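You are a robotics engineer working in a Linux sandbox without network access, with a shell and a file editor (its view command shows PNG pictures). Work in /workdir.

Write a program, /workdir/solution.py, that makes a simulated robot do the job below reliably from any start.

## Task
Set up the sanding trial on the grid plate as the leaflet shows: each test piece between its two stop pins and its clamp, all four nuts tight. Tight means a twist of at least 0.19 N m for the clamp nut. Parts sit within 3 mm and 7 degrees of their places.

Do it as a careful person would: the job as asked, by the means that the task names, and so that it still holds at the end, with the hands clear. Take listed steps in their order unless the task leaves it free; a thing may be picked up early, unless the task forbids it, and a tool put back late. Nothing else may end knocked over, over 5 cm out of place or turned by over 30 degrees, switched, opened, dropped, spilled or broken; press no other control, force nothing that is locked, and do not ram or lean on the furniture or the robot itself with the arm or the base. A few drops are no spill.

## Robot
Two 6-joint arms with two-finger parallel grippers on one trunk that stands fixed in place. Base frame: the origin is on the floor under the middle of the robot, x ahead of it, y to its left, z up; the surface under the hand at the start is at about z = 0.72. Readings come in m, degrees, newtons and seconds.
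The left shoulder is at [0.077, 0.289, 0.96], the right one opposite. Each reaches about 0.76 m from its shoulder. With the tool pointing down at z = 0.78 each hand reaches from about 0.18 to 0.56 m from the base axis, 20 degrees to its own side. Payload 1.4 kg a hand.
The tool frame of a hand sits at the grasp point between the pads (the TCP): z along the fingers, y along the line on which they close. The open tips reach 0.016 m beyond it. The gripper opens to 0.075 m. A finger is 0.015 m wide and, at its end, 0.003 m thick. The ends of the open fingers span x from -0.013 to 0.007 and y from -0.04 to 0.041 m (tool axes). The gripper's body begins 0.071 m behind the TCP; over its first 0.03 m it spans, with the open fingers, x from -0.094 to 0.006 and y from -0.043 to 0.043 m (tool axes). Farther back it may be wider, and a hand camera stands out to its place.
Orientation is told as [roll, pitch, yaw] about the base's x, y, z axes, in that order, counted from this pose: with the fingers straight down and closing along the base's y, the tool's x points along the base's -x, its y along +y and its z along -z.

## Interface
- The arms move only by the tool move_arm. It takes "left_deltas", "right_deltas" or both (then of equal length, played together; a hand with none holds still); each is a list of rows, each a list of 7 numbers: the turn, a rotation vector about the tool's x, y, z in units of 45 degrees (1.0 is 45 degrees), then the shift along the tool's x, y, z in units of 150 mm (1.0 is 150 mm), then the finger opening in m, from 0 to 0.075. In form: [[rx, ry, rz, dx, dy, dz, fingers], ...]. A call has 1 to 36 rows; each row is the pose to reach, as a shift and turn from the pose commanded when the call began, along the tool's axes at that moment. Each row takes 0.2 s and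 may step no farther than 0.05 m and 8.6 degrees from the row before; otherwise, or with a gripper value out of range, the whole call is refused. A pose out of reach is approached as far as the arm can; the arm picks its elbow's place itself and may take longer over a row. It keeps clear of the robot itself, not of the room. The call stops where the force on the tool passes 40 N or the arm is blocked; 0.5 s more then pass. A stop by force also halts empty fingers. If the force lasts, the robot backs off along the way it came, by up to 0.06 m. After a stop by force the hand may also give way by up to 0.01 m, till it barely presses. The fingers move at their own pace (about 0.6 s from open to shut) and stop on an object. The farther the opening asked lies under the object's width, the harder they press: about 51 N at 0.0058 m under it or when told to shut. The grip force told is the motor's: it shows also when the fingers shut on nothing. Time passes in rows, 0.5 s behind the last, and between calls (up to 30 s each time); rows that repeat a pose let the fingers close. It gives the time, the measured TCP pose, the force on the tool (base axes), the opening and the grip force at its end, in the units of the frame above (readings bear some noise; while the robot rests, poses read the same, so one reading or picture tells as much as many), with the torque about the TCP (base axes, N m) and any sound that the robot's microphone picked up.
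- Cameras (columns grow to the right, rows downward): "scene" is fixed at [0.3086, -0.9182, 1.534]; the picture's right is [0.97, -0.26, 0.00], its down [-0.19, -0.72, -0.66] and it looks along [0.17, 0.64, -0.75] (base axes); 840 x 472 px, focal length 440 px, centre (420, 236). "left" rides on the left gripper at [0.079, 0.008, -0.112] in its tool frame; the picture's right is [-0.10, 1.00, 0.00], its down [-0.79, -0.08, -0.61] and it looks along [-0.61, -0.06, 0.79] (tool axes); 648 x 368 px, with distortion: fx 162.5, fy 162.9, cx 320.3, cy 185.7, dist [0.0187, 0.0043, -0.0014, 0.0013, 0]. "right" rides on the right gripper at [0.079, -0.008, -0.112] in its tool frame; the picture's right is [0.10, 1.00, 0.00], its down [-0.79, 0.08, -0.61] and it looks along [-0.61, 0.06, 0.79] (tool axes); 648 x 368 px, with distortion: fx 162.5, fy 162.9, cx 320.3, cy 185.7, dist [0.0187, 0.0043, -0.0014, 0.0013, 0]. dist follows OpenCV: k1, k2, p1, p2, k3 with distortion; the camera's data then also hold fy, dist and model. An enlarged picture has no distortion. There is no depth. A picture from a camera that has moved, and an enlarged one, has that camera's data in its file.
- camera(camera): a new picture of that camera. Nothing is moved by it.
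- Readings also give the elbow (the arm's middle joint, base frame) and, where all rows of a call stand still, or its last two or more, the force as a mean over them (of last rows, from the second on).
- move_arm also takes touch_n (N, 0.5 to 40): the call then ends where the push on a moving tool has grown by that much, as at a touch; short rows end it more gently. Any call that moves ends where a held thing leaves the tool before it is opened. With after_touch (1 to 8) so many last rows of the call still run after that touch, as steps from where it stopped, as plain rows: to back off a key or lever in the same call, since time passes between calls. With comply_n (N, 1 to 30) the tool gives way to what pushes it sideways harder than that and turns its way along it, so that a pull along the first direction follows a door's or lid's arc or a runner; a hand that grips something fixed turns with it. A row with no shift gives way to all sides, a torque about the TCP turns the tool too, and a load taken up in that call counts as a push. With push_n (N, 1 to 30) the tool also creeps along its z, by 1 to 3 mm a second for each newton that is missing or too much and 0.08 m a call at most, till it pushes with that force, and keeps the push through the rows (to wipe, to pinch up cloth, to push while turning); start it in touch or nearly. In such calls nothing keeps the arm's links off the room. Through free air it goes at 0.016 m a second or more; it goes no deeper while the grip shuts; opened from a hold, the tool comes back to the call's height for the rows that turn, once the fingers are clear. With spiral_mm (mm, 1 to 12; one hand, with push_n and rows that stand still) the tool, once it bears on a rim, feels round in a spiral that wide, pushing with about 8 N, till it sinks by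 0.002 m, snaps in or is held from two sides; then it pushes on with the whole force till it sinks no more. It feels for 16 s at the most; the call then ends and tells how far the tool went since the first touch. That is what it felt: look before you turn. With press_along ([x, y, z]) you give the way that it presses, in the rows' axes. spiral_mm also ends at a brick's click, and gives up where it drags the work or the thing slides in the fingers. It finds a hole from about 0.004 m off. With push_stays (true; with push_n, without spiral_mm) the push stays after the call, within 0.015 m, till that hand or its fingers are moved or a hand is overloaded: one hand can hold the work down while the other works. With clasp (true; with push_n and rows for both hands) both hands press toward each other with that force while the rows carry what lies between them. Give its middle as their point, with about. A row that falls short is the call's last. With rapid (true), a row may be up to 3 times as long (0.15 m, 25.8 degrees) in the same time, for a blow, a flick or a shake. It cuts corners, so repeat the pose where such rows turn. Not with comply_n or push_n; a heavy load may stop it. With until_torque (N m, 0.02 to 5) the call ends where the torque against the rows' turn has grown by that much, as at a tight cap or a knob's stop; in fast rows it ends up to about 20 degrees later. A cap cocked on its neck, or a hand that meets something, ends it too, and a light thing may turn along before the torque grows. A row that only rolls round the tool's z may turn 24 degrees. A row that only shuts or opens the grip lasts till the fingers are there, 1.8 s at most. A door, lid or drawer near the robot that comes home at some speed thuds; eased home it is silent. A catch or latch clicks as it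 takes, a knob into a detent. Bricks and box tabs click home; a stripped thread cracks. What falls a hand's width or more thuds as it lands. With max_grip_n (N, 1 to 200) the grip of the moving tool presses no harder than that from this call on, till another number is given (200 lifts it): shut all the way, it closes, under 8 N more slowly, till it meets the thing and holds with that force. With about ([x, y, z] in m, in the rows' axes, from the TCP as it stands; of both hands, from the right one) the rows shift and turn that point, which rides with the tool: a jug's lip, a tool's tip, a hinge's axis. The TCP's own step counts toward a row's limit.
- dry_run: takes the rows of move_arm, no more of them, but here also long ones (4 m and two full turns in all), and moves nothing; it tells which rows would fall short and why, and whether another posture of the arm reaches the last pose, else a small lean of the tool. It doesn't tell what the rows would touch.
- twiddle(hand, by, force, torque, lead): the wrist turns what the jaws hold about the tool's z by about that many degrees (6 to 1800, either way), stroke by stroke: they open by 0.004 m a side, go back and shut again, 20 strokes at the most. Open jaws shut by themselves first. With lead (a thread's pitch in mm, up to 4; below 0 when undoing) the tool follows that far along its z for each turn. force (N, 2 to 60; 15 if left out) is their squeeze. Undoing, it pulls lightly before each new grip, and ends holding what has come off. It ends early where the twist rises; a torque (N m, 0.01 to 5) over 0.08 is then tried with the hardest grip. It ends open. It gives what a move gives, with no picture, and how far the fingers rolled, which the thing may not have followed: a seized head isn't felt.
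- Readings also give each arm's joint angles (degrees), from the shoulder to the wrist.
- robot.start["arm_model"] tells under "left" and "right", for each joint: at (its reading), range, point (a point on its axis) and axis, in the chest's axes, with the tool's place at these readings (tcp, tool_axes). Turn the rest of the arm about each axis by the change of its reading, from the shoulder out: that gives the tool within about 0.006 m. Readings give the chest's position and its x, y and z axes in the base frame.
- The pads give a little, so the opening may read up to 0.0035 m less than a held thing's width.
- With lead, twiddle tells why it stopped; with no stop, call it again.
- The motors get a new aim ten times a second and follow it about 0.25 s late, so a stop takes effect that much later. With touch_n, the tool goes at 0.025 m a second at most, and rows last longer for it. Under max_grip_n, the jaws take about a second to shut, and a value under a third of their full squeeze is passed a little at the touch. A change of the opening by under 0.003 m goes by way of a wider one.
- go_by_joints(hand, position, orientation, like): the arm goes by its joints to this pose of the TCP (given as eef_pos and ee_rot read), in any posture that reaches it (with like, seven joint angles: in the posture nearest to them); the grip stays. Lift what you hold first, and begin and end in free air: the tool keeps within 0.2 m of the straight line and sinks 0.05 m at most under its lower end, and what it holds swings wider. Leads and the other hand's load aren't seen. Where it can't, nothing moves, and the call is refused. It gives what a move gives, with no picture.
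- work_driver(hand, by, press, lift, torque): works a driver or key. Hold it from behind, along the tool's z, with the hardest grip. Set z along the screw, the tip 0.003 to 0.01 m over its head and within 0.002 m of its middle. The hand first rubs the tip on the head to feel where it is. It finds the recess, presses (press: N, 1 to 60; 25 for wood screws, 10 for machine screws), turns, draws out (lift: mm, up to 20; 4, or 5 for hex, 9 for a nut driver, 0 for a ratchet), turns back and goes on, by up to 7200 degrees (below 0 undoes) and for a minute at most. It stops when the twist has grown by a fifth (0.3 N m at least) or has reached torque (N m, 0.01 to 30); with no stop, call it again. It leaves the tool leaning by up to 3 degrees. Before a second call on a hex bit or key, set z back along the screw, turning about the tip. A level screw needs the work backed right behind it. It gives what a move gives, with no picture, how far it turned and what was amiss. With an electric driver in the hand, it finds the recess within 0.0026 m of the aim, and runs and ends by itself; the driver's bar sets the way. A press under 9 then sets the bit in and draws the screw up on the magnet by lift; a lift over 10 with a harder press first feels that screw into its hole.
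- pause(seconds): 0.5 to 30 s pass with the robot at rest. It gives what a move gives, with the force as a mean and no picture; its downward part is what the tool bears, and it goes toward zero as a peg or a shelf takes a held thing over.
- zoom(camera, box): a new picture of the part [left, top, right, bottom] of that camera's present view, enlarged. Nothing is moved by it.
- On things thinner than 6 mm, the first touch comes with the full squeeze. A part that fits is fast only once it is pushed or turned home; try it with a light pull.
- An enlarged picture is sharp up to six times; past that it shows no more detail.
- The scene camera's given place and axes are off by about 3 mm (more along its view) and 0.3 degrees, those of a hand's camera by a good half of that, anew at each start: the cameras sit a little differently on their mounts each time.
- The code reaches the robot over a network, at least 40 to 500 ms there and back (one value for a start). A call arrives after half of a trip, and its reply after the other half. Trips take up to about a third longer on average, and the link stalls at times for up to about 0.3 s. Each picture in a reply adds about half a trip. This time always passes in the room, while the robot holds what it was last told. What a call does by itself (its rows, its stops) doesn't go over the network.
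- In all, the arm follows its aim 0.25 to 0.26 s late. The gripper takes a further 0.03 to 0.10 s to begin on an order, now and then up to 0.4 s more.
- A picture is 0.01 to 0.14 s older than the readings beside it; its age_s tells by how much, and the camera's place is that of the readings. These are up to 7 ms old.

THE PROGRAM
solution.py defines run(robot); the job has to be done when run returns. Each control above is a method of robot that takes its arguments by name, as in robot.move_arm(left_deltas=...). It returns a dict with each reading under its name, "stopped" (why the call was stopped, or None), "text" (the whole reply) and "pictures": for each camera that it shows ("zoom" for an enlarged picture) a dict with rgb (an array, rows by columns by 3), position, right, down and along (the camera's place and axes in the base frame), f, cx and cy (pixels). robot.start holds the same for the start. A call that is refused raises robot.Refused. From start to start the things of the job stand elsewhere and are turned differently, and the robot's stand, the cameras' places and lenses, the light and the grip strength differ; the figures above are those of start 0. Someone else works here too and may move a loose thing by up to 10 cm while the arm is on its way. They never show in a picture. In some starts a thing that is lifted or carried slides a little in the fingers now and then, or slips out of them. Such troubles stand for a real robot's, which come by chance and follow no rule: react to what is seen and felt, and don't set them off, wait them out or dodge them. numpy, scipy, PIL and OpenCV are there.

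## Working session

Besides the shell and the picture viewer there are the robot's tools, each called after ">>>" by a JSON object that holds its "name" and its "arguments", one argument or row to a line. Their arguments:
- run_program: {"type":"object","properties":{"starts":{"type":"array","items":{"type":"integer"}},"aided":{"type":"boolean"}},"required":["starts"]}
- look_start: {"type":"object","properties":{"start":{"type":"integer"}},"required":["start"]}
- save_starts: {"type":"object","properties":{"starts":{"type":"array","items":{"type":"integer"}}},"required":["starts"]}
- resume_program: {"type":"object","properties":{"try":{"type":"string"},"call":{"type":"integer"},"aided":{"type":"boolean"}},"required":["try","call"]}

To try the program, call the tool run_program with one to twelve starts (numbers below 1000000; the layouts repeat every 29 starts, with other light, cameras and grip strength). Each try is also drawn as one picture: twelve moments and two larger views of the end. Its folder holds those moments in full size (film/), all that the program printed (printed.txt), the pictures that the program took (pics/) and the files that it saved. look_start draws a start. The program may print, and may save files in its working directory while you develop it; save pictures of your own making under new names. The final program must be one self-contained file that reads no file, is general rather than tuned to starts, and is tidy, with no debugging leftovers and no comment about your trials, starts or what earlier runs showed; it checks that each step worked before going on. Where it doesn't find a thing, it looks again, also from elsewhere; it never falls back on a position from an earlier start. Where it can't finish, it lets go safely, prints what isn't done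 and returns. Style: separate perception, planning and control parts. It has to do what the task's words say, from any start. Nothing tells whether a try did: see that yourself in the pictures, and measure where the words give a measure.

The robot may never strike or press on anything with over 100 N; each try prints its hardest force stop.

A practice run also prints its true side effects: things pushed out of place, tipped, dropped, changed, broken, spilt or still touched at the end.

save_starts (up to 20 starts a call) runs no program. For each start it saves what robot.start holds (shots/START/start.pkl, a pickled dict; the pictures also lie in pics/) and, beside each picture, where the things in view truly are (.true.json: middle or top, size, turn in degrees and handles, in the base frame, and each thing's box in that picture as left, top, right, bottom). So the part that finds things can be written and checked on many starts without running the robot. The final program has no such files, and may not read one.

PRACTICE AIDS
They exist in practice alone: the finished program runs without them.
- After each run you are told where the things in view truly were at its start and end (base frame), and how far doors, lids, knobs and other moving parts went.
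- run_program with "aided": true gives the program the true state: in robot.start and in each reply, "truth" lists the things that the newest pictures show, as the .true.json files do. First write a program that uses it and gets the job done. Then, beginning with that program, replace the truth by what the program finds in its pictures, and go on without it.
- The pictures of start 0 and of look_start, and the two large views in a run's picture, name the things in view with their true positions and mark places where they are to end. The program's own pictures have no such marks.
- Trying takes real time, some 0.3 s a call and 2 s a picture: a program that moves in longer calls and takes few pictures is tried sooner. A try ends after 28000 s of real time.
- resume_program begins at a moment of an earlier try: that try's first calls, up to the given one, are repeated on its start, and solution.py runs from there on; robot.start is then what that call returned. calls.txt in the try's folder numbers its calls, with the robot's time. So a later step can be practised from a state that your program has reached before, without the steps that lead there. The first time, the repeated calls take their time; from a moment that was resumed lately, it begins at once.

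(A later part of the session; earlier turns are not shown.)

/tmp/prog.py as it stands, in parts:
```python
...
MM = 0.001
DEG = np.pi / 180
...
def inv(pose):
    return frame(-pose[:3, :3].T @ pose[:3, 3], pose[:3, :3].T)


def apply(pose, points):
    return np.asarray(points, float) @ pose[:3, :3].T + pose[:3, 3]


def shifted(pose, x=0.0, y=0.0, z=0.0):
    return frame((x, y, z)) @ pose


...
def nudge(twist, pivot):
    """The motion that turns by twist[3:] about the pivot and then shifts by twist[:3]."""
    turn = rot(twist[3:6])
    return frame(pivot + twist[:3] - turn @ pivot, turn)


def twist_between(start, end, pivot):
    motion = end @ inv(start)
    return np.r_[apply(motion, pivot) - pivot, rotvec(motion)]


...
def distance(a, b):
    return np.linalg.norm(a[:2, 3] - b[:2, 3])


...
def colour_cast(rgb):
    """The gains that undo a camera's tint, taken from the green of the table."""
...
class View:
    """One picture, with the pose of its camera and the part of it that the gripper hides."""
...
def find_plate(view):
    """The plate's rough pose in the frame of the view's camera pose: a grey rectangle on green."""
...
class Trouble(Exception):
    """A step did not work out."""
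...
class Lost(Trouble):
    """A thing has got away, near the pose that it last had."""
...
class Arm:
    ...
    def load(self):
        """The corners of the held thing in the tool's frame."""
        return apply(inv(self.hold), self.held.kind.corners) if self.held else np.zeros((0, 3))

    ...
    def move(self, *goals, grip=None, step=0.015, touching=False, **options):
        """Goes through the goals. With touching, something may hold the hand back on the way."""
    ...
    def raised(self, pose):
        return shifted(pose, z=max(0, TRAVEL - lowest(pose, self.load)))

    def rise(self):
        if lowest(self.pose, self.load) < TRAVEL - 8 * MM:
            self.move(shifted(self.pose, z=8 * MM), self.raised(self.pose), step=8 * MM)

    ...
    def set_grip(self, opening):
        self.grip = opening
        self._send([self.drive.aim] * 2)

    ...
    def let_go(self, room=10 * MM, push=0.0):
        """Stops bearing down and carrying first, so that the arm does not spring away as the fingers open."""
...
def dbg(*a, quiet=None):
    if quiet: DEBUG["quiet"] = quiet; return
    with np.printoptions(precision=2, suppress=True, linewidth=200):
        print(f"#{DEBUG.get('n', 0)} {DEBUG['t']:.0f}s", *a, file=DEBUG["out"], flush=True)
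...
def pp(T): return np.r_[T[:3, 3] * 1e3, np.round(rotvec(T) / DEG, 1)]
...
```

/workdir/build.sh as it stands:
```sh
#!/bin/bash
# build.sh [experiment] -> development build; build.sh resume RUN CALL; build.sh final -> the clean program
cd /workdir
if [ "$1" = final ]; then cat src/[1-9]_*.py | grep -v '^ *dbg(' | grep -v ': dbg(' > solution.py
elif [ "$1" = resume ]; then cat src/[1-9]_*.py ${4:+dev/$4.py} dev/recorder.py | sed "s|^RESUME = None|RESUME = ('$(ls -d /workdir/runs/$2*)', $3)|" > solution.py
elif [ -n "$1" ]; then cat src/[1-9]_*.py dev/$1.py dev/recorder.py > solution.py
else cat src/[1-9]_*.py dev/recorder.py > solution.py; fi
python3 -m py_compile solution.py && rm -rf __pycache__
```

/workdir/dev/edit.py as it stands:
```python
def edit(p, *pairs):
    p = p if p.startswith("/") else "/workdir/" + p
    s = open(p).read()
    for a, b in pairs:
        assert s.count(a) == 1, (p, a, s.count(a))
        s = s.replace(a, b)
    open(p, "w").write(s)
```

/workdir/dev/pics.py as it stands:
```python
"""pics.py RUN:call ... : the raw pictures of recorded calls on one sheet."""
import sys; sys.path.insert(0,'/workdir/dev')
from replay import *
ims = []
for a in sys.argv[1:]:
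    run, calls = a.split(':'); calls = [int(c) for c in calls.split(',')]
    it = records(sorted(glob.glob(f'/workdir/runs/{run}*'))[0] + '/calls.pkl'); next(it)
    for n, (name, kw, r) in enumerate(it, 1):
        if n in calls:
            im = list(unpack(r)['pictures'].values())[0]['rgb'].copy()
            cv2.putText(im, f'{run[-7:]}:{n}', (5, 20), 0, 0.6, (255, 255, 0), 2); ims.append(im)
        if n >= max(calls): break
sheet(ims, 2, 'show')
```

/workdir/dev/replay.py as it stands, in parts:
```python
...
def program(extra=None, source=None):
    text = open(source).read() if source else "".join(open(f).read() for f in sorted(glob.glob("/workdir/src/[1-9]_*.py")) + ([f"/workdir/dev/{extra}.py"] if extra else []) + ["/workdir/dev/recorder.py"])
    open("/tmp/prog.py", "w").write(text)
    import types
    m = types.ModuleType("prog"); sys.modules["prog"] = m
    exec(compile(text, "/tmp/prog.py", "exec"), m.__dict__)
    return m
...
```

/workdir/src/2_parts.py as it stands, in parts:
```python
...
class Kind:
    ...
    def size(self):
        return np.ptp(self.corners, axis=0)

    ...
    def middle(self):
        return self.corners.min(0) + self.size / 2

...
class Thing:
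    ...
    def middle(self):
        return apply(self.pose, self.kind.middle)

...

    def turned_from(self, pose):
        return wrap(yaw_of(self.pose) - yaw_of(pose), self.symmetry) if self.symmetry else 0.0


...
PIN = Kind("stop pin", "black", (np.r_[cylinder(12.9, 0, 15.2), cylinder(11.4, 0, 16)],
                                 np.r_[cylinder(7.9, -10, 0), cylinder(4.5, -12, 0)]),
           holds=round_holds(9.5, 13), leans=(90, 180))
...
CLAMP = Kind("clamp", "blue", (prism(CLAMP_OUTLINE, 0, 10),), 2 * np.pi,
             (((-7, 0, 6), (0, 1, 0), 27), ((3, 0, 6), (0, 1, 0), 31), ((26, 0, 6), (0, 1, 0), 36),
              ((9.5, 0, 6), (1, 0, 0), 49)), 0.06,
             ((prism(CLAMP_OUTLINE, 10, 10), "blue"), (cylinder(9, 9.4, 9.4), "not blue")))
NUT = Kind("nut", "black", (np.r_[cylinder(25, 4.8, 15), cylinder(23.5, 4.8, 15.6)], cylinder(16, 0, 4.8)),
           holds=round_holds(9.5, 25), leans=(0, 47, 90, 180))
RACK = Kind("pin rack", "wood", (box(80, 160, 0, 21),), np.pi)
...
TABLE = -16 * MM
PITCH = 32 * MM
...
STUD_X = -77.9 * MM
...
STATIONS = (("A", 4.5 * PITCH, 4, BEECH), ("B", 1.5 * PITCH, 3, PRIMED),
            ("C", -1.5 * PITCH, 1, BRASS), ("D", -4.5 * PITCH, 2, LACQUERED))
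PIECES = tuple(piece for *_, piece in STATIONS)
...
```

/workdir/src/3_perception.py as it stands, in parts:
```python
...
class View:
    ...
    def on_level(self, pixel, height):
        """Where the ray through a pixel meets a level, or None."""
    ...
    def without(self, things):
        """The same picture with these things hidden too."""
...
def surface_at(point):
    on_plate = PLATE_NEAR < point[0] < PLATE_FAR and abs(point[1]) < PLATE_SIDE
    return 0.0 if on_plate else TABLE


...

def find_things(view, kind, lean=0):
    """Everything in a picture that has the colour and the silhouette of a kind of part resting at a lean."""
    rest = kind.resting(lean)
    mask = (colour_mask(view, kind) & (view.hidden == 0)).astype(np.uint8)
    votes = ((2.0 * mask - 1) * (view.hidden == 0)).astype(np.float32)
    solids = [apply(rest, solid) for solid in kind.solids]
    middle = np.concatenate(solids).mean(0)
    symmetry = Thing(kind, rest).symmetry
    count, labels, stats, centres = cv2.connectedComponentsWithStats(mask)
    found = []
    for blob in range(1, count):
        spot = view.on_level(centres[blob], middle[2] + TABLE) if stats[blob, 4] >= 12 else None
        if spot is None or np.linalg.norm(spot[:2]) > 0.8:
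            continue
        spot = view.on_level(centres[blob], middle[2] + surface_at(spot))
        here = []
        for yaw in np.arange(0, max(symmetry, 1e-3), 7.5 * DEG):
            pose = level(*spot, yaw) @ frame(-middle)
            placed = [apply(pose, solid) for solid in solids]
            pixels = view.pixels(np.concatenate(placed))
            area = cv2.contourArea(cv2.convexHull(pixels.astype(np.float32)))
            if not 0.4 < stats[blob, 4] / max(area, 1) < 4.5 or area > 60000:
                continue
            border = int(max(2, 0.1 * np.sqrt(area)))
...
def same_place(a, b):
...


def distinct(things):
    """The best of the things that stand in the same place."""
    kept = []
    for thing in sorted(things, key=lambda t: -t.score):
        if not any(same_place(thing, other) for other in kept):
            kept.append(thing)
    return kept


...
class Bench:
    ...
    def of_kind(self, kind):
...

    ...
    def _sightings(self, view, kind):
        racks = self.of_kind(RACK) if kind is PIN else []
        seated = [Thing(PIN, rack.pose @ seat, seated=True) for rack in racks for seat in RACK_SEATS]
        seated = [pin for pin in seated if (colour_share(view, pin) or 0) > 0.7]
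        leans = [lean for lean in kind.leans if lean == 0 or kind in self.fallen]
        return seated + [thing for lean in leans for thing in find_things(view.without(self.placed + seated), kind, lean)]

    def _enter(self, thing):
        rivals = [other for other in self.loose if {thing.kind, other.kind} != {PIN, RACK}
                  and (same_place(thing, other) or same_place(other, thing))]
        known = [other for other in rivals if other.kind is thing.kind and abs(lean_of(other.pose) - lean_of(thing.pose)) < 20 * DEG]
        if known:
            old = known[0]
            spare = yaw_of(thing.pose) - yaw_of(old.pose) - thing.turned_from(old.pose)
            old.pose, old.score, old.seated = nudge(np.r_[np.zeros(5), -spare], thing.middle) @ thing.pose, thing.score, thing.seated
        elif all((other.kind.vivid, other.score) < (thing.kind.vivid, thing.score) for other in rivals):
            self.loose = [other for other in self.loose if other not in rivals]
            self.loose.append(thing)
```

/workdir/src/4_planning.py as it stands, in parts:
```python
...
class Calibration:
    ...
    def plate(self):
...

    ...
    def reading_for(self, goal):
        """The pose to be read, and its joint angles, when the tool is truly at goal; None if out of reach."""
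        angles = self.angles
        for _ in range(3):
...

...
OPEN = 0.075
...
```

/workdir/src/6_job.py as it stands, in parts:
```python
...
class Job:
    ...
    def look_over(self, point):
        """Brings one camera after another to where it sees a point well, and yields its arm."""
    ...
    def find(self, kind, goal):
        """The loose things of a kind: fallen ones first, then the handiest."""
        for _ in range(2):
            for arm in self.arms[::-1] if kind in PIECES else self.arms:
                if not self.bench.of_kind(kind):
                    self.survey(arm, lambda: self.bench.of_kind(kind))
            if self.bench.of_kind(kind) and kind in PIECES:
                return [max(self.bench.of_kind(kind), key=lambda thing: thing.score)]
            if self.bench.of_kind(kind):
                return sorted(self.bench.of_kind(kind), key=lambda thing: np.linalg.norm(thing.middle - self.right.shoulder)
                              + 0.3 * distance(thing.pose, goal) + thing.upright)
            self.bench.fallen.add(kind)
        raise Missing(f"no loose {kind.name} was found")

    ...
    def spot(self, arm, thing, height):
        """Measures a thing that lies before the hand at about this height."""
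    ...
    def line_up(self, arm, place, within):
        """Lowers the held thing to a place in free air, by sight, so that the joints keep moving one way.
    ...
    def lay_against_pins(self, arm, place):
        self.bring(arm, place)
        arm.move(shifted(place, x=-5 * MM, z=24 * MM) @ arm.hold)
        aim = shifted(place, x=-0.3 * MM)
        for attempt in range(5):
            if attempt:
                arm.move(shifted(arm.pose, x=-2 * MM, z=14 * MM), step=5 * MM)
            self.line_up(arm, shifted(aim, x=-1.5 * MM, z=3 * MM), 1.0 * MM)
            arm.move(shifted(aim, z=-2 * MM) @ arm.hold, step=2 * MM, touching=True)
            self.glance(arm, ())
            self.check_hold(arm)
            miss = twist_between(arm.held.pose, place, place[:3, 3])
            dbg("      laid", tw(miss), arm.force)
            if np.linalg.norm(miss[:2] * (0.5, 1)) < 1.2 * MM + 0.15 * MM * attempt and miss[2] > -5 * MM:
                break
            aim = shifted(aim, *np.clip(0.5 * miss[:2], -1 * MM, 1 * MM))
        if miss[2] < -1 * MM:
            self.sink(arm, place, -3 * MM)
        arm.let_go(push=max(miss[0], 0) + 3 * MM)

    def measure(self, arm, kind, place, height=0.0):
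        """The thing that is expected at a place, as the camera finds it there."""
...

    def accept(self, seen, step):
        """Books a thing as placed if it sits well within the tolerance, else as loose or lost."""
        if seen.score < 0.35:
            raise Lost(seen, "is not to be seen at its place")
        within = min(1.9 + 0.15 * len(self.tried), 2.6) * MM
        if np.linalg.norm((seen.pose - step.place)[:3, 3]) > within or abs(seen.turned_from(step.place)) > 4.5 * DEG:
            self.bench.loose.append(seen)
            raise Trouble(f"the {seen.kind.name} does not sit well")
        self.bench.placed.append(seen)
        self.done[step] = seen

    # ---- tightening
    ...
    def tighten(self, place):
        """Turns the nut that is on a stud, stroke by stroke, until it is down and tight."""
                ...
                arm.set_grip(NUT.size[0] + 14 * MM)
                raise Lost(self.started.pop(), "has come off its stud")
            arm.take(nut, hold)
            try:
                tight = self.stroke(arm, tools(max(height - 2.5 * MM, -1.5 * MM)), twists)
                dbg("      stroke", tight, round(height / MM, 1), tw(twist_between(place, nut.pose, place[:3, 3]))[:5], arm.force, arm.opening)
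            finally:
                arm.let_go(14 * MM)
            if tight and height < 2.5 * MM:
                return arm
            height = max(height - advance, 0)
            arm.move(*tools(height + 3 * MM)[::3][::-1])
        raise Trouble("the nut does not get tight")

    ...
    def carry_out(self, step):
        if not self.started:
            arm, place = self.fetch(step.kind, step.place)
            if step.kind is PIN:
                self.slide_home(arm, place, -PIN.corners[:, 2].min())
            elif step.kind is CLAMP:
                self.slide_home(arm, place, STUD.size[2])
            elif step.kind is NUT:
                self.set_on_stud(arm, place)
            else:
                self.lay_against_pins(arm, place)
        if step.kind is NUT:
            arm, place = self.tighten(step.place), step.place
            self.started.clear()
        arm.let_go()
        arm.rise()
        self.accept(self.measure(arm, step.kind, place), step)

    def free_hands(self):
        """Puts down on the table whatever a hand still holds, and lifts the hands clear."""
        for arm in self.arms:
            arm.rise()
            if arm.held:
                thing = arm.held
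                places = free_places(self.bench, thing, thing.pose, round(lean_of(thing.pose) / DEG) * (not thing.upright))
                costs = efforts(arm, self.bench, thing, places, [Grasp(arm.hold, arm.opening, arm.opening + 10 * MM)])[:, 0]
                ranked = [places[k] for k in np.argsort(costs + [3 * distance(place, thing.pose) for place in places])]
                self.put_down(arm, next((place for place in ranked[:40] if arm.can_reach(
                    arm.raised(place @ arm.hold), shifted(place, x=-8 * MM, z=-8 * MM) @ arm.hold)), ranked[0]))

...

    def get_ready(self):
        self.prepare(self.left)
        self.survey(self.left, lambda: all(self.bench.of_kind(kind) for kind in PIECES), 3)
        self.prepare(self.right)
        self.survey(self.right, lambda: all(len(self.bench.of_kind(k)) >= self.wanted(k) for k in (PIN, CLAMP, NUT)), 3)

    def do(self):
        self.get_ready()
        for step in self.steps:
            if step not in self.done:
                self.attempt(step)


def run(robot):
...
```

View /workdir/pics/show.png

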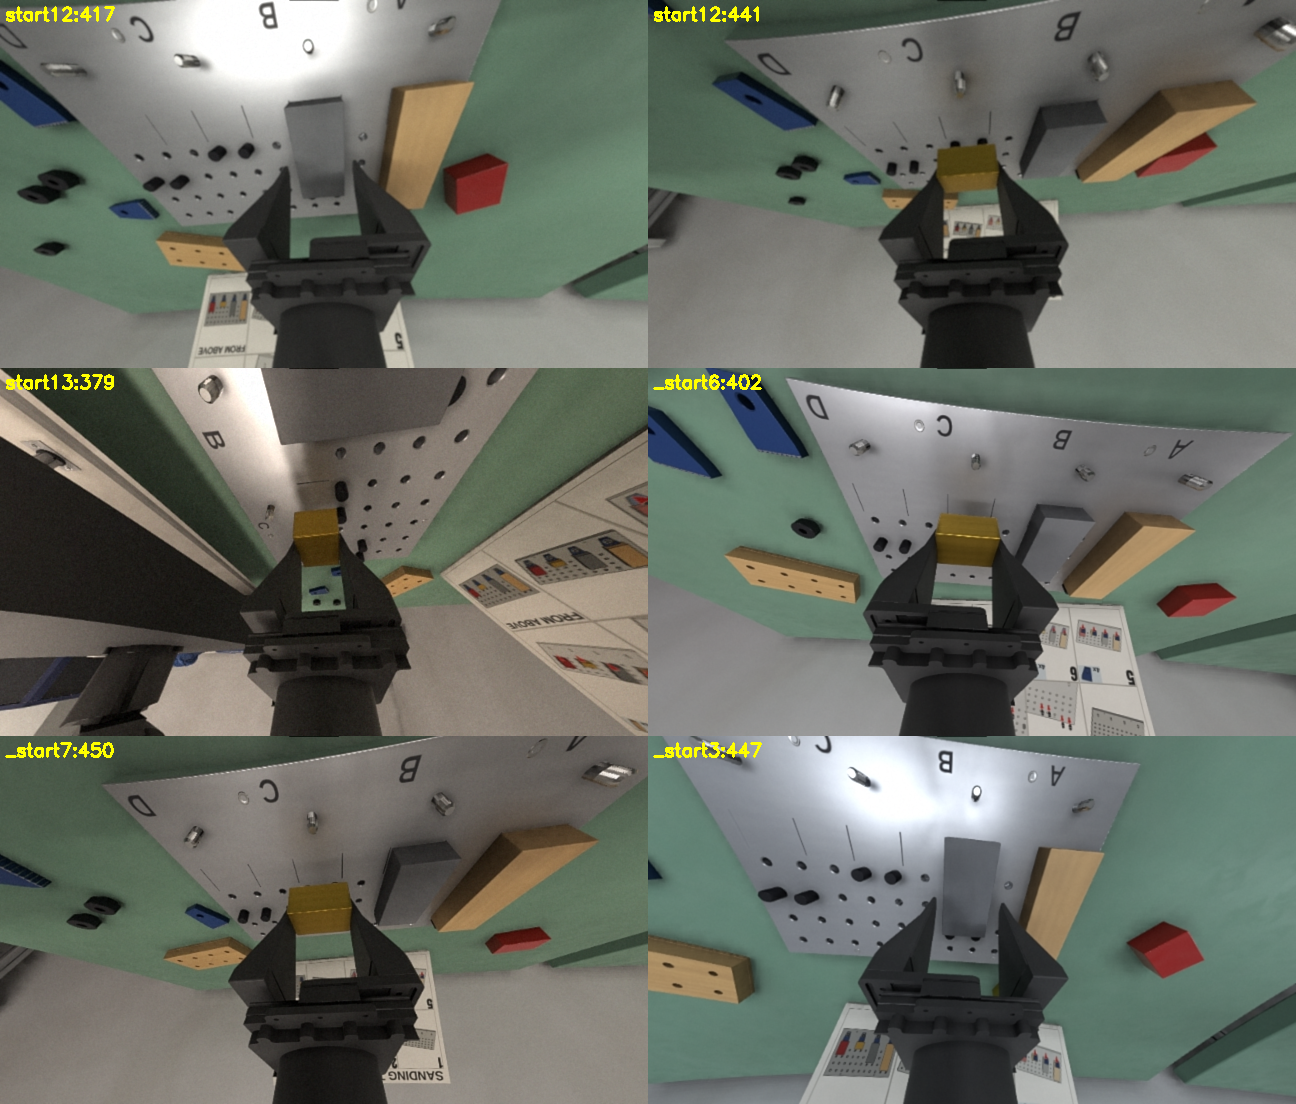

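```bash
cd /workdir && cat > /tmp/e3.py <<'EOF'
import sys; sys.path.insert(0, '/workdir/dev')
from edit import edit
edit('src/2_parts.py',
 ('''    def turned_from(self, pose):
''', '''    def is_under(self, point):
        corners = self.corners[:, :2].astype(np.float32)
        return cv2.pointPolygonTest(cv2.convexHull(corners), (float(point[0]), float(point[1])), False) > 0

    def turned_from(self, pose):
'''))
edit('src/3_perception.py',
 ('''def find_things(view, kind, lean=0):
    """Everything in a picture that has the colour and the silhouette of a kind of part resting at a lean."""
''', '''def landing(view, pixel, height, supports):
    """Where the ray through a pixel comes down to a height over one of the supports, else over the table."""
    spots = [(view.on_level(pixel, height + support.corners[:, 2].max()), support) for support in supports]
    spots = [spot for spot, support in spots if spot is not None and support.is_under(spot)]
    return max(spots, key=lambda spot: spot[2]) if spots else view.on_level(pixel, height + TABLE)


def find_things(view, kind, lean, supports):
    """Everything in a picture that has the colour and the silhouette of a kind of part resting at a lean."""
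'''),
 ('''        spot = view.on_level(centres[blob], middle[2] + TABLE) if stats[blob, 4] >= 12 else None
''', '''        spot = landing(view, centres[blob], middle[2], supports) if stats[blob, 4] >= 12 else None
'''),
 ('''        spot = view.on_level(centres[blob], middle[2] + surface_at(spot))
''', ''),
 ('''        leans = [lean for lean in kind.leans if lean == 0 or kind in self.fallen]
        return seated + [thing for lean in leans for thing in find_things(view.without(self.placed + seated), kind, lean)]
''', '''        leans, supports = [0] * (0 in kind.leans), [self.plate]
        if kind in self.fallen:
            leans = kind.leans
            supports += [other for other in self.placed + self.loose if other.kind in PIECES + (RACK,) and other.kind is not kind]
        view = view.without([other for other in self.placed + seated if other not in supports])
        return seated + [thing for lean in leans for thing in find_things(view, kind, lean, supports)]
'''),
 ('''        rivals = [other for other in self.loose if {thing.kind, other.kind} != {PIN, RACK}
                  and (same_place(thing, other) or same_place(other, thing))]
''', '''        rivals = [other for other in self.loose if (same_place(thing, other) or same_place(other, thing))
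                  and not stacked(thing, other)]
'''),
 ('''def distinct(things):
''', '''def stacked(a, b):
    low, high = sorted((a, b), key=lambda thing: thing.middle[2])
    return a.kind is not b.kind and high.corners[:, 2].min() > low.corners[:, 2].max() - 5 * MM


def distinct(things):
'''),
)
edit('src/6_job.py',
 ('''                return sorted(self.bench.of_kind(kind), key=lambda thing: np.linalg.norm(thing.middle - self.right.shoulder)
                              + 0.3 * distance(thing.pose, goal) + thing.upright)
''', '''                return sorted(self.bench.of_kind(kind), key=lambda thing: np.linalg.norm(thing.middle - self.right.shoulder)
                              + 0.3 * distance(thing.pose, goal) + thing.upright - self.bench.plate.is_under(thing.middle))
'''),
 ('"""The loose things of a kind: fallen ones first, then the handiest."""', '"""The loose things of a kind: fallen ones and those on the plate first, then the handiest."""'),
 ('''        aim = shifted(place, x=-0.3 * MM)
        for attempt in range(5):
            if attempt:
                arm.move(shifted(arm.pose, x=-2 * MM, z=14 * MM), step=5 * MM)
            self.line_up(arm, shifted(aim, x=-1.5 * MM, z=3 * MM), 1.0 * MM)
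            arm.move(shifted(aim, z=-2 * MM) @ arm.hold, step=2 * MM, touching=True)
''', '''        aim = shifted(place, x=-0.3 * MM)
        ledge = CLAMP.size[2] * any(other.kind is CLAMP and abs((other.pose - place)[1, 3]) < PITCH for other in self.bench.placed)
        for attempt in range(5):
            if attempt:
                arm.move(shifted(arm.pose, x=-2 * MM, z=14 * MM + ledge), step=5 * MM)
            self.line_up(arm, shifted(aim, x=-1.5 * MM, z=3 * MM + ledge), 1.0 * MM)
            if ledge:
                arm.move(shifted(aim, x=2 * MM, z=ledge) @ arm.hold, step=2 * MM, touching=True)
            arm.move(shifted(aim, z=-2 * MM) @ arm.hold, step=2 * MM, touching=True)
'''),
 ('''    def accept(self, seen, step):
        """Books a thing as placed if it sits well within the tolerance, else as loose or lost."""
        if seen.score < 0.35:
            raise Lost(seen, "is not to be seen at its place")
        within = min(1.9 + 0.15 * len(self.tried), 2.6) * MM
        if np.linalg.norm((seen.pose - step.place)[:3, 3]) > within or abs(seen.turned_from(step.place)) > 4.5 * DEG:
            self.bench.loose.append(seen)
            raise Trouble(f"the {seen.kind.name} does not sit well")
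        self.bench.placed.append(seen)
        self.done[step] = seen
''', '''    def sits_well(self, arm, step, within):
        """Whether a step's thing is at its place, judged by a second look if the first one says no. If not, it is loose."""
        for again in (False, True):
            arm = next(self.look_over(step.place[:3, 3]), arm) if again else arm
            seen = self.measure(arm, step.kind, step.place)
            x, y, z = (seen.pose - step.place)[:3, 3]
            if seen.score > 0.4 and np.linalg.norm([x, y, max(z, 0)]) < within and abs(seen.turned_from(step.place)) < 5 * DEG:
                return True
        self.bench.loose += [seen] * (seen.score > 0.55)
        return False

    def book(self, step):
        self.done[step] = Thing(step.kind, step.place, seated=step.kind is PIN)
        self.bench.placed.append(self.done[step])
'''),
 ('''        if step.kind is NUT:
            arm, place = self.tighten(step.place), step.place
            self.started.clear()
        arm.let_go()
        arm.rise()
        self.accept(self.measure(arm, step.kind, place), step)
''', '''        if step.kind is NUT:
            self.tighten(step.place)
            self.started.clear()
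        else:
            arm.let_go()
            arm.rise()
            if not self.sits_well(arm, step, min(1.9 + 0.15 * len(self.tried), 2.6) * MM):
                raise Lost(Thing(step.kind, step.place), "does not sit well")
        self.book(step)
'''),
 ('''            if tight and height < 2.5 * MM:
                return arm
''', '''            if tight and height < 2.5 * MM:
                return
'''),
 ('''        for arm in self.arms:
            arm.rise()
            if arm.held:
''', '''        for arm in self.arms:
            try:
                arm.rise()
            except Trouble:
                arm.let_go()
                arm.rise()
                raise
            if arm.held:
'''),
 ('''    def get_ready(self):
''', '''    def inspect(self):
        """Looks again at the test pieces and the clamps that have no nut yet; tells whether all are still in place."""
        count = len(self.done)
        for letter, y, _, piece in STATIONS:
            steps = [step for step in self.done if step.letter == letter and step.kind in (piece, CLAMP, NUT)]
            arm = next(self.look_over(np.array([STUD_X + 0.06, y, 0])), None)
            for step in steps[:1 if steps[-1].kind is NUT else 2] if arm else ():
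                if not self.sits_well(arm, step, 2.7 * MM):
                    dbg("!! inspection", step.kind.name, step.letter)
                    self.bench.placed.remove(self.done.pop(step))
                    self.bench.fallen.add(step.kind)
        return len(self.done) == count

    def get_ready(self):
'''),
 ('''        for step in self.steps:
            if step not in self.done:
                self.attempt(step)

''', '''        for left_out in ((CLAMP, NUT), (NUT,), ()):
            for _ in range(3):
                for step in self.steps:
                    if step not in self.done and step.kind not in left_out:
                        self.attempt(step)
                if self.inspect() or not left_out:
                    break

'''),
)
EOF
python3 /tmp/e3.py && cat > dev/expdrop.py <<'EOF'

# ---- experiment: drops every thing once
import os as _os
DROP = dict(rng=np.random.default_rng(int(_os.getcwd().split("start")[-1]) + int(_os.getcwd().split("/")[-1][:3])), step=None, left=0)
_carry, _bring, _attempt0 = Job.carry_out, Job.bring, Job.attempt
def _attempt3(self, step):
    DROP["left"] = 1
    try: _attempt0(self, step)
    except Trouble as t:
        dbg("!! GAVE UP", t); self.book(step); self.started.clear()
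Job.attempt = _attempt3
def _bring2(self, arm, place):
    if DROP["left"]:
        DROP["left"] = 0; rng = DROP["rng"]
        share = 0 if rng.random() < 0.5 else rng.random()
        a, b = arm.pose, arm.raised(place @ arm.hold)
        goal = nudge(twist_between(a, b, a[:3, 3]) * share, a[:3, 3]) @ a
        if share and arm.calibration.reading_for(goal): arm.move(goal)
        thing, arm.held = arm.held, None; arm.calibration.load = 0
        arm.set_grip(min(OPEN, arm.opening + 0.012)); self.robot.pause(seconds=1.5)
        r = self.robot.camera(camera=arm.side)
        dbg("!! DROP", thing.kind.name, round(share, 2), pp(thing.pose))
        name = {PIN: "stop pin", NUT: "clamp nut", CLAMP: "side clamp"}.get(thing.kind, thing.kind.name)
        T = r.get("truth") or []
        for t in T if isinstance(T, list) else T["things"]:
            if t["name"] == name: dbg("   truth", apply(inv(arm.calibration.plate), t["centre"]) / MM, {k: v for k, v in t.items() if k in ("size", "yaw", "tilt")})
        raise Lost(thing, "was dropped")
    return _bring(self, arm, place)
Job.bring = _bring2
Job.tighten = lambda self, place: None
EOF
./build.sh expdrop && python3 -c "
import json; d=json.load(open('/workdir/shots/0/pics/000_scene.true.json')); print(d.keys()); print(d['things'][0])"
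```

```text
dict_keys(['time_s', 'things'])
{'name': 'beech test piece', 'centre': [0.341, 0.064, 0.734], 'size': [0.05, 0.132, 0.028], 'yaw': -101.0, 'tilt': 0, 'foot_top_z': [0.72, 0.748], 'box': [324, 158, 364, 178]}
```

```bash
cd /workdir && cat > /tmp/e4.py <<'EOF'
import sys; sys.path.insert(0, '/workdir/dev')
from edit import edit
edit('src/6_job.py',
 ('''    def sits_well(self, arm, step, within):
        """Whether a step's thing is at its place, judged by a second look if the first one says no. If not, it is loose."""
        for again in (False, True):
''', '''    def confirm(self, arm, step, within):
        """Books a step as done if one of two looks finds its thing in place; else the thing counts as loose again."""
        if step in self.done:
            self.bench.placed.remove(self.done.pop(step))
        for again in (False, True):
'''),
 ('''< 5 * DEG:
                return True
        self.bench.loose += [seen] * (seen.score > 0.55)
        return False

    def book(self, step):
        self.done[step] = Thing(step.kind, step.place, seated=step.kind is PIN)
        self.bench.placed.append(self.done[step])
''', '''< 5 * DEG:
                self.book(step, seen)
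                return True
        self.bench.loose += [seen] * int(seen.score > 0.55)
        self.bench.fallen.add(step.kind)
        return False

    def book(self, step, thing):
        self.done[step] = thing
        self.bench.placed.append(thing)
'''),
 ('''            self.started.clear()
        else:
''', '''            self.book(step, self.started.pop())
        else:
'''),
 ("if not self.sits_well(arm, step, min(", "if not self.confirm(arm, step, min("),
 ('''"does not sit well")
        self.book(step)
''', '''"does not sit well")
'''),
 ('''                if not self.sits_well(arm, step, 2.7 * MM):
                    dbg("!! inspection", step.kind.name, step.letter)
                    self.bench.placed.remove(self.done.pop(step))
                    self.bench.fallen.add(step.kind)
''', '''                self.confirm(arm, step, 2.7 * MM)
                if step not in self.done: dbg("!! inspection", step.kind.name, step.letter)
'''),
 ('''            steps = [step for step in self.done if step.letter == letter and step.kind in (piece, CLAMP, NUT)]
''', '''            steps = [step for step in self.steps if step in self.done and step.letter == letter and step.kind is not PIN]
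'''),
 ("for letter, y, _, piece in STATIONS:\n            steps", "for letter, y, *_ in STATIONS:\n            steps"),
)
edit('dev/expdrop.py', ("self.book(step); self", "self.book(step, Thing(step.kind, step.place, seated=step.kind is PIN)); self"))
EOF
python3 /tmp/e4.py && ./build.sh expdrop
```

```text
(no output)
```

>>> {"name": "run_program", "arguments": {
  "starts": [0,4,9],
  "aided": true
}}

```text
start 0: the program ran to its end; ended at 2869 s after 1799 calls; force stops 0; side effects: none; picture: runs/033_start0/film.png
truly, at the start (base frame, m): beech test piece middle [0.341, 0.064, 0.734], turned -101.0 degrees; stop pin middle [0.5, -0.434, 0.743], turned -89.0 degrees; stop pin middle [0.5, -0.474, 0.743], turned -89.0 degrees; side clamp middle [0.296, -0.467, 0.725], turned -85.0 degrees; primed test piece middle [0.326, 0.16, 0.734], turned -88.0 degrees; stop pin middle [0.501, -0.514, 0.743], turned -89.0 degrees; stop pin middle [0.501, -0.554, 0.743], turned -89.0 degrees; side clamp middle [0.299, -0.53, 0.725], turned 115.0 degrees; brass test piece middle [0.599, 0.005, 0.734], turned 118.0 degrees; stop pin middle [0.54, -0.434, 0.743], turned -89.0 degrees; stop pin middle [0.54, -0.474, 0.743], turned -89.0 degrees; side clamp middle [0.415, -0.426, 0.725], turned -99.0 degrees; lacquered test piece middle [0.477, 0.156, 0.734], turned -118.0 degrees; stop pin middle [0.541, -0.514, 0.743], turned -89.0 degrees; stop pin middle [0.541, -0.554, 0.743], turned -89.0 degrees; side clamp middle [0.37, -0.52, 0.725], turned -94.0 degrees
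truly, at the end (base frame, m): beech test piece middle [0.44, -0.056, 0.75], turned -90.0 degrees; stop pin middle [0.448, -0.36, 0.738], turned -52.0 degrees; side clamp middle [0.347, -0.057, 0.741], turned -90.0 degrees; primed test piece middle [0.424, -0.15, 0.75], turned -90.0 degrees; stop pin middle [0.552, -0.393, 0.727], turned -113.0 degrees; side clamp middle [0.347, -0.153, 0.741], turned -91.0 degrees; brass test piece middle [0.391, -0.247, 0.75], turned 90.0 degrees; stop pin middle [0.512, -0.072, 0.738], turned -90.0 degrees; stop pin middle [0.467, -0.471, 0.726], turned -116.0 degrees; side clamp middle [0.348, -0.249, 0.741], turned 89.0 degrees; lacquered test piece middle [0.408, -0.344, 0.75], turned 90.0 degrees; stop pin middle [0.48, -0.168, 0.738], turned 45.0 degrees; stop pin middle [0.416, -0.264, 0.738], turned -109.0 degrees; side clamp middle [0.348, -0.344, 0.741], turned -89.0 degrees; clamp nut middle [0.338, -0.152, 0.761], turned 83.0 degrees; clamp nut middle [0.338, -0.248, 0.761], turned -159.0 degrees

start 4: the program ran to its end; ended at 43 s after 23 calls; force stops 0; side effects: none; picture: runs/033_start4/film.png
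truly, at the start (base frame, m): beech test piece middle [0.342, -0.045, 0.734], turned -86.0 degrees; stop pin middle [0.528, -0.591, 0.743], turned -92.0 degrees; stop pin middle [0.527, -0.631, 0.743], turned -92.0 degrees; side clamp middle [0.288, -0.537, 0.725], turned -177.0 degrees; primed test piece middle [0.296, 0.097, 0.734], turned -48.0 degrees; stop pin middle [0.525, -0.671, 0.743], turned -92.0 degrees; stop pin middle [0.524, -0.711, 0.743], turned -92.0 degrees; side clamp middle [0.287, -0.653, 0.725], turned -80.0 degrees; brass test piece middle [0.651, -0.071, 0.734], turned -75.0 degrees; stop pin middle [0.568, -0.593, 0.743], turned -92.0 degrees; stop pin middle [0.567, -0.633, 0.743], turned -92.0 degrees; side clamp middle [0.386, -0.554, 0.725], turned -83.0 degrees; lacquered test piece middle [0.528, 0.036, 0.734], turned -153.0 degrees; stop pin middle [0.565, -0.673, 0.743], turned -92.0 degrees; stop pin middle [0.564, -0.713, 0.743], turned -92.0 degrees; side clamp middle [0.368, -0.661, 0.725], turned -76.0 degrees
truly, at the end (base frame, m): beech test piece middle [0.432, -0.043, 0.734], turned -86.0 degrees; stop pin middle [0.528, -0.591, 0.743], turned -92.0 degrees; stop pin middle [0.527, -0.631, 0.743], turned -92.0 degrees; side clamp middle [0.288, -0.537, 0.725], turned -177.0 degrees; primed test piece middle [0.296, 0.097, 0.734], turned -48.0 degrees; stop pin middle [0.525, -0.671, 0.743], turned -92.0 degrees; stop pin middle [0.524, -0.711, 0.743], turned -92.0 degrees; side clamp middle [0.287, -0.653, 0.725], turned -80.0 degrees; brass test piece middle [0.651, -0.071, 0.734], turned -75.0 degrees; stop pin middle [0.568, -0.593, 0.743], turned -92.0 degrees; stop pin middle [0.567, -0.633, 0.743], turned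 -92.0 degrees; side clamp middle [0.386, -0.554, 0.725], turned -83.0 degrees; lacquered test piece middle [0.528, 0.036, 0.734], turned -153.0 degrees; stop pin middle [0.565, -0.673, 0.743], turned -92.0 degrees; stop pin middle [0.564, -0.713, 0.743], turned -92.0 degrees; side clamp middle [0.368, -0.661, 0.725], turned -76.0 degrees
Stopped: the grid plate was not found
Not done: stop pin at A
Not done: stop pin at A
Not done: stop pin at B
Not done: stop pin at B
Not done: stop pin at C
Not done: stop pin at C
Not done: stop pin at D
Not done: stop pin at D
Not done: beech test piece at A
Not done: primed test piece at B
Not done: brass test piece at C
Not done: lacquered test piece at D
Not done: clamp at A
Not done: clamp at B
Not done: clamp at C
Not done: clamp at D
Not done: nut at A
Not done: nut at B
Not done: nut at C
Not done: nut at D

start 9: the program ran to its end; ended at 3904 s after 2461 calls; force stops 0; side effects: none; picture: runs/033_start9/film.png
truly, at the start (base frame, m): beech test piece middle [0.325, 0.052, 0.734], turned -72.0 degrees; stop pin middle [0.524, -0.462, 0.743], turned -98.0 degrees; stop pin middle [0.519, -0.502, 0.743], turned -98.0 degrees; side clamp middle [0.273, -0.424, 0.725], turned -116.0 degrees; primed test piece middle [0.291, 0.171, 0.734], turned 54.0 degrees; stop pin middle [0.513, -0.541, 0.743], turned -98.0 degrees; stop pin middle [0.507, -0.581, 0.743], turned -98.0 degrees; side clamp middle [0.281, -0.545, 0.725], turned -76.0 degrees; brass test piece middle [0.584, 0.04, 0.734], turned -106.0 degrees; stop pin middle [0.564, -0.468, 0.743], turned -98.0 degrees; stop pin middle [0.558, -0.507, 0.743], turned -98.0 degrees; side clamp middle [0.359, -0.439, 0.725], turned -114.0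 degrees; lacquered test piece middle [0.494, 0.108, 0.734], turned 27.0 degrees; stop pin middle [0.553, -0.547, 0.743], turned -98.0 degrees; stop pin middle [0.547, -0.587, 0.743], turned -98.0 degrees; side clamp middle [0.393, -0.506, 0.725], turned -98.0 degrees
truly, at the end (base frame, m): beech test piece middle [0.403, 0.04, 0.745], turned -50.0 degrees; stop pin middle [0.416, -0.232, 0.738], turned 92.0 degrees; stop pin middle [0.512, -0.041, 0.738], turned -16.0 degrees; side clamp middle [0.347, -0.057, 0.741], turned -92.0 degrees; primed test piece middle [0.424, -0.151, 0.75], turned -90.0 degrees; stop pin middle [0.416, -0.264, 0.738], turned -61.0 degrees; stop pin middle [0.448, -0.36, 0.738], turned 97.0 degrees; side clamp middle [0.348, -0.152, 0.741], turned -91.0 degrees; brass test piece middle [0.39, -0.25, 0.75], turned -90.0 degrees; stop pin middle [0.512, -0.073, 0.738], turned -113.0 degrees; side clamp middle [0.338, -0.323, 0.75], turned -136.0 degrees; lacquered test piece middle [0.408, -0.345, 0.75], turned -90.0 degrees; stop pin middle [0.48, -0.168, 0.738], turned -75.0 degrees; stop pin middle [0.532, -0.542, 0.755], turned -93.0 degrees; side clamp middle [0.35, -0.275, 0.754], turned -90.0 degrees; clamp nut middle [0.355, -0.479, 0.728], turned 77.0 degrees
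Not done: beech test piece at A
```

```bash
cd /workdir; cat runs/033_start4/dbg.txt | cut -c1-150; cat runs/033_start4/calls.txt | tr '\n' ';'; python3 dev/pics.py 033_start4:3,6,9,12,15
```

```text
#1 2s          move miss [-1.55  1.51 -0.59 -0.02  0.17  0.06] way 87 [ 0.4 -0.1  0. ]
#2 4s          move miss [ 0.42  0.18 -0.22  0.42  0.23  0.26] way 55 [-0.3 -1.7 -0.2]
#3 4s    mount [  80.07    6.67 -118.95  -27.9   -30.7    91.9 ] 0.8
#4 4s    plate at [ 352. -248.  736.    0.    0.   -6.]
#5 7s          move miss [ 0.69  0.77 -0.14  0.1  -0.03 -0.13] way 269 [-1.7  2.4  0.7]
#6 7s       plate [-14.48  39.29  22.83   4.21   2.74   7.63] sd [3.18 6.27 1.06] 0.36 0
#7 11s          move miss [ 1.35 -1.35 -0.44 -0.12 -0.52  0.03] way 431 [ 1.8 -2.2  1.3]
#8 11s    plate at [ 328. -208.  736.    0.    0.   -4.]
#9 14s          move miss [-4.06  0.49 -2.4   0.18  0.61  0.04] way 327 [-2.1  4.9 -0.7]
#10 14s       plate [  2.75 -17.19 -13.84  -0.59   2.44  -6.64] sd [7.29 5.04 6.83] 0.09 2
#11 18s          move miss [-0.91  0.83 -0.66  0.08 -0.03 -0.07] way 49 [-1.2  0.7 -0.3]
#12 18s       plate [-16.32  64.65  -4.88  -8.84   2.93   4.54] sd [1.88 0.79 0.63] 0.29 2
#13 23s          move miss [ 1.56  0.32  2.01 -0.22 -0.06  0.17] way 31 [ 2.4 -2.9 -0.7]
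#14 23s       plate [-5.06 21.   17.15  2.59  0.72  6.64] sd [1.46 0.72 0.82] 0.32 2
#15 27s          move miss [ 1.31  0.71  0.84 -0.11 -0.41  0.01] way 33 [ 0.7 -0.9  0.9]
#16 27s       plate [-17.92   2.54  12.02   1.7   -6.78  -1.23] sd [1.14 0.94 1.52] 0.16 3
#17 32s          move miss [ 0.27 -1.3   0.2  -0.18 -0.   -0.07] way 290 [ 2.7 -1.6  0.6]
#19 35s          move miss [-0.21 -0.69 -0.84  0.01 -0.07  0.19] way 250 [ 3.4 -0.3  0.7]
#21 38s          move miss [-3.36  0.49 -0.47  0.03 -0.12 -0.14] way 276 [-0.8  0.9  0.1]
#23 43s          move miss [ 2.13  0.4   2.51  0.22  0.06 -0.04] way 424 [-0.2 -0.7  0.3]
1 2.1 s move_arm;2 4.0 s move_arm;3 4.1 s zoom;4 4.4 s camera;5 7.1 s move_arm;6 7.2 s camera;7 11.1 s move_arm;8 11.2 s camera;9 14.5 s move_arm;10 14.6 s camera;11 18.5 s move_arm;12 18.6 s camera;13 22.9 s move_arm;14 23.0 s camera;15 27.3 s move_arm;16 27.4 s camera;17 32.5 s move_arm;18 32.6 s camera;19 35.3 s move_arm;20 35.4 s camera;21 38.3 s move_arm;22 38.5 s camera;23 42.6 s move_arm;Traceback (most recent call last):
  File "/workdir/dev/pics.py", line 10, in <module>
    im = list(unpack(r)['pictures'].values())[0]['rgb'].copy()
         ~~~~~~~~~~~~~~~~~~~~~~~~~~~~~~~~~~~~^^^
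IndexError: list index out of range
```

View /workdir/runs/033_start4/film.png

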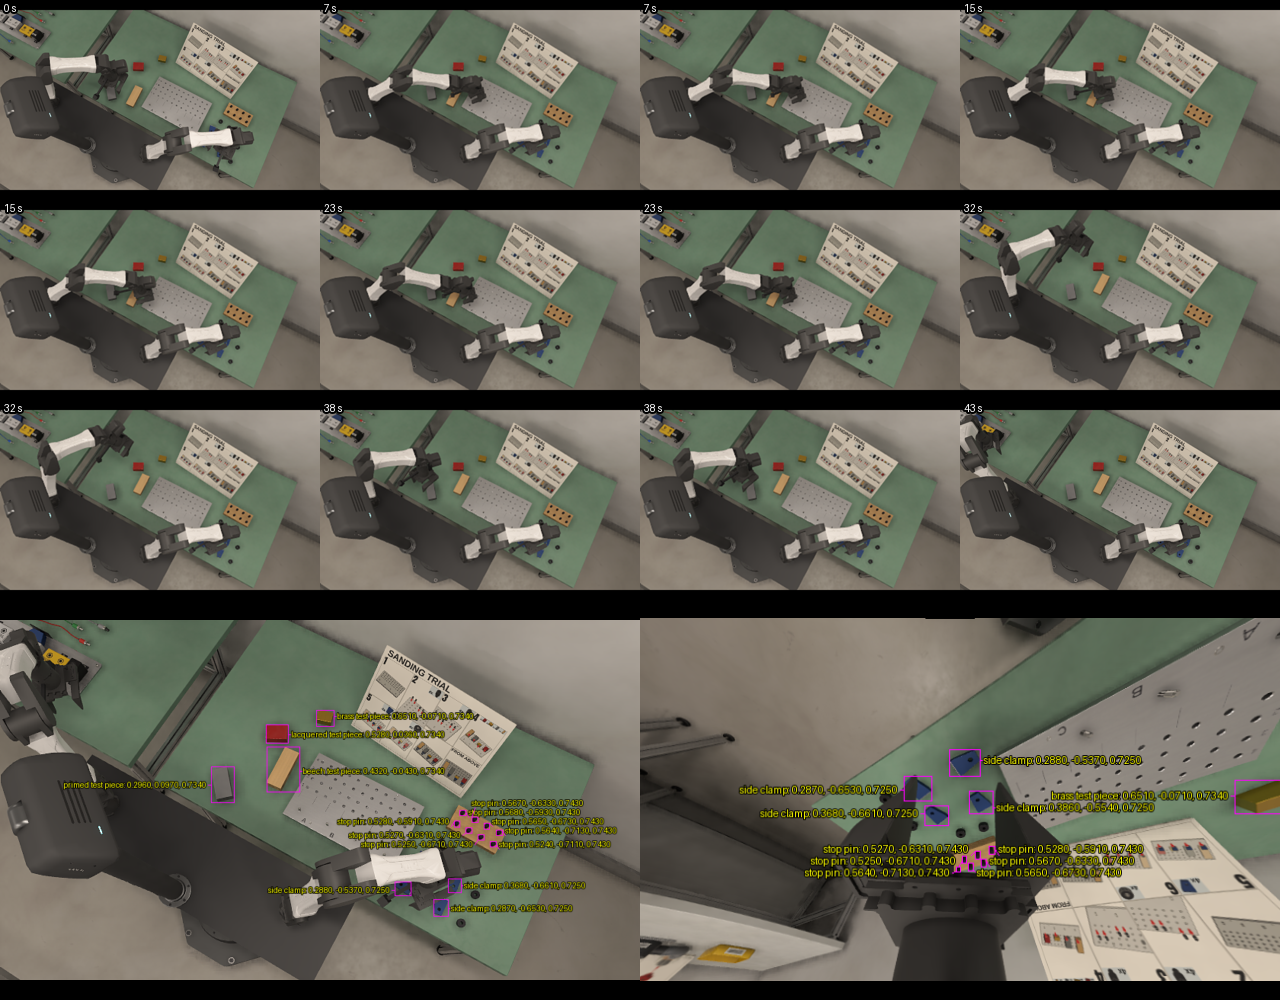

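```bash
cd /workdir && python3 dev/pics.py 033_start4:4,6,8,10,12,16 && cat > /tmp/t.py <<'EOF'
import sys; sys.path.insert(0,'/workdir/dev')
from replay import *
m = program(); np.set_printoptions(precision=0, suppress=True, linewidth=200)
from prog import *
for d in sorted(glob.glob('/workdir/shots/*'), key=lambda d: int(d.split('/')[-1])):
    start = pickle.load(open(d + '/start.pkl', 'rb')); out = []
    for c in ('scene', 'left', 'right'):
        pic = start['pictures'][c]; p = find_plate(View(pic, colour_cast(pic['rgb'])))
        out.append(None if p is None else m.pp(p)[[0, 1, 5]])
    print(d.split('/')[-1], start['pictures']['scene']['position'], *out)
EOF
python3 /tmp/t.py
```

```text
0 [ 0. -1.  2.] [ 416. -200.    0.] [ 420. -188.    2.] [ 356. -236.    8.]
1 [-0. -1.  2.] [ 416. -248.    0.] [ 416. -268.    0.] [ 428. -232.   -4.]
2 [0. 1. 2.] [ 468. -200.    0.] [ 440. -200.   -2.] [ 452. -196.    2.]
3 [0. 0. 2.] None [ 460. -192.    0.] [ 464. -240.    0.]
4 [-0. -0.  2.] [ 416. -304.    0.] [ 368. -256.   -2.] [ 404. -320.    2.]
5 [ 0. -1.  2.] [ 464. -160.    0.] [ 456. -168.    0.] [ 484. -176.   -2.]
6 [-0. -0.  2.] [ 412. -256.    0.] [ 408. -284.    0.] [ 400. -312.    4.]
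7 [0. 0. 2.] [360. -96.   0.] [348. -84.  -2.] [ 364. -124.   -2.]
8 [ 0. -1.  2.] [ 372. -152.    0.] [ 376. -164.    2.] [ 364. -136.    0.]
9 [-0.  1.  2.] [ 420. -196.    0.] [ 404. -172.    2.] [ 404. -168.    0.]
10 [-0.  0.  2.] [ 460. -152.    0.] [ 452. -144.    0.] [ 412. -196.    6.]
11 [0. 0. 2.] [ 368. -252.    0.] [ 344. -240.   -2.] [ 348. -256.    2.]
12 [ 0. -0.  2.] [ 360. -104.    0.] [ 368. -108.    0.] [ 396. -104.   -4.]
13 [-0. -1.  2.] [ 316. -156.    0.] [ 332. -160.    2.] [ 300. -144.    2.]
14 [-0. -1.  2.] [ 356. -296.    0.] [ 348. -304.    0.] [ 352. -324.    4.]
```

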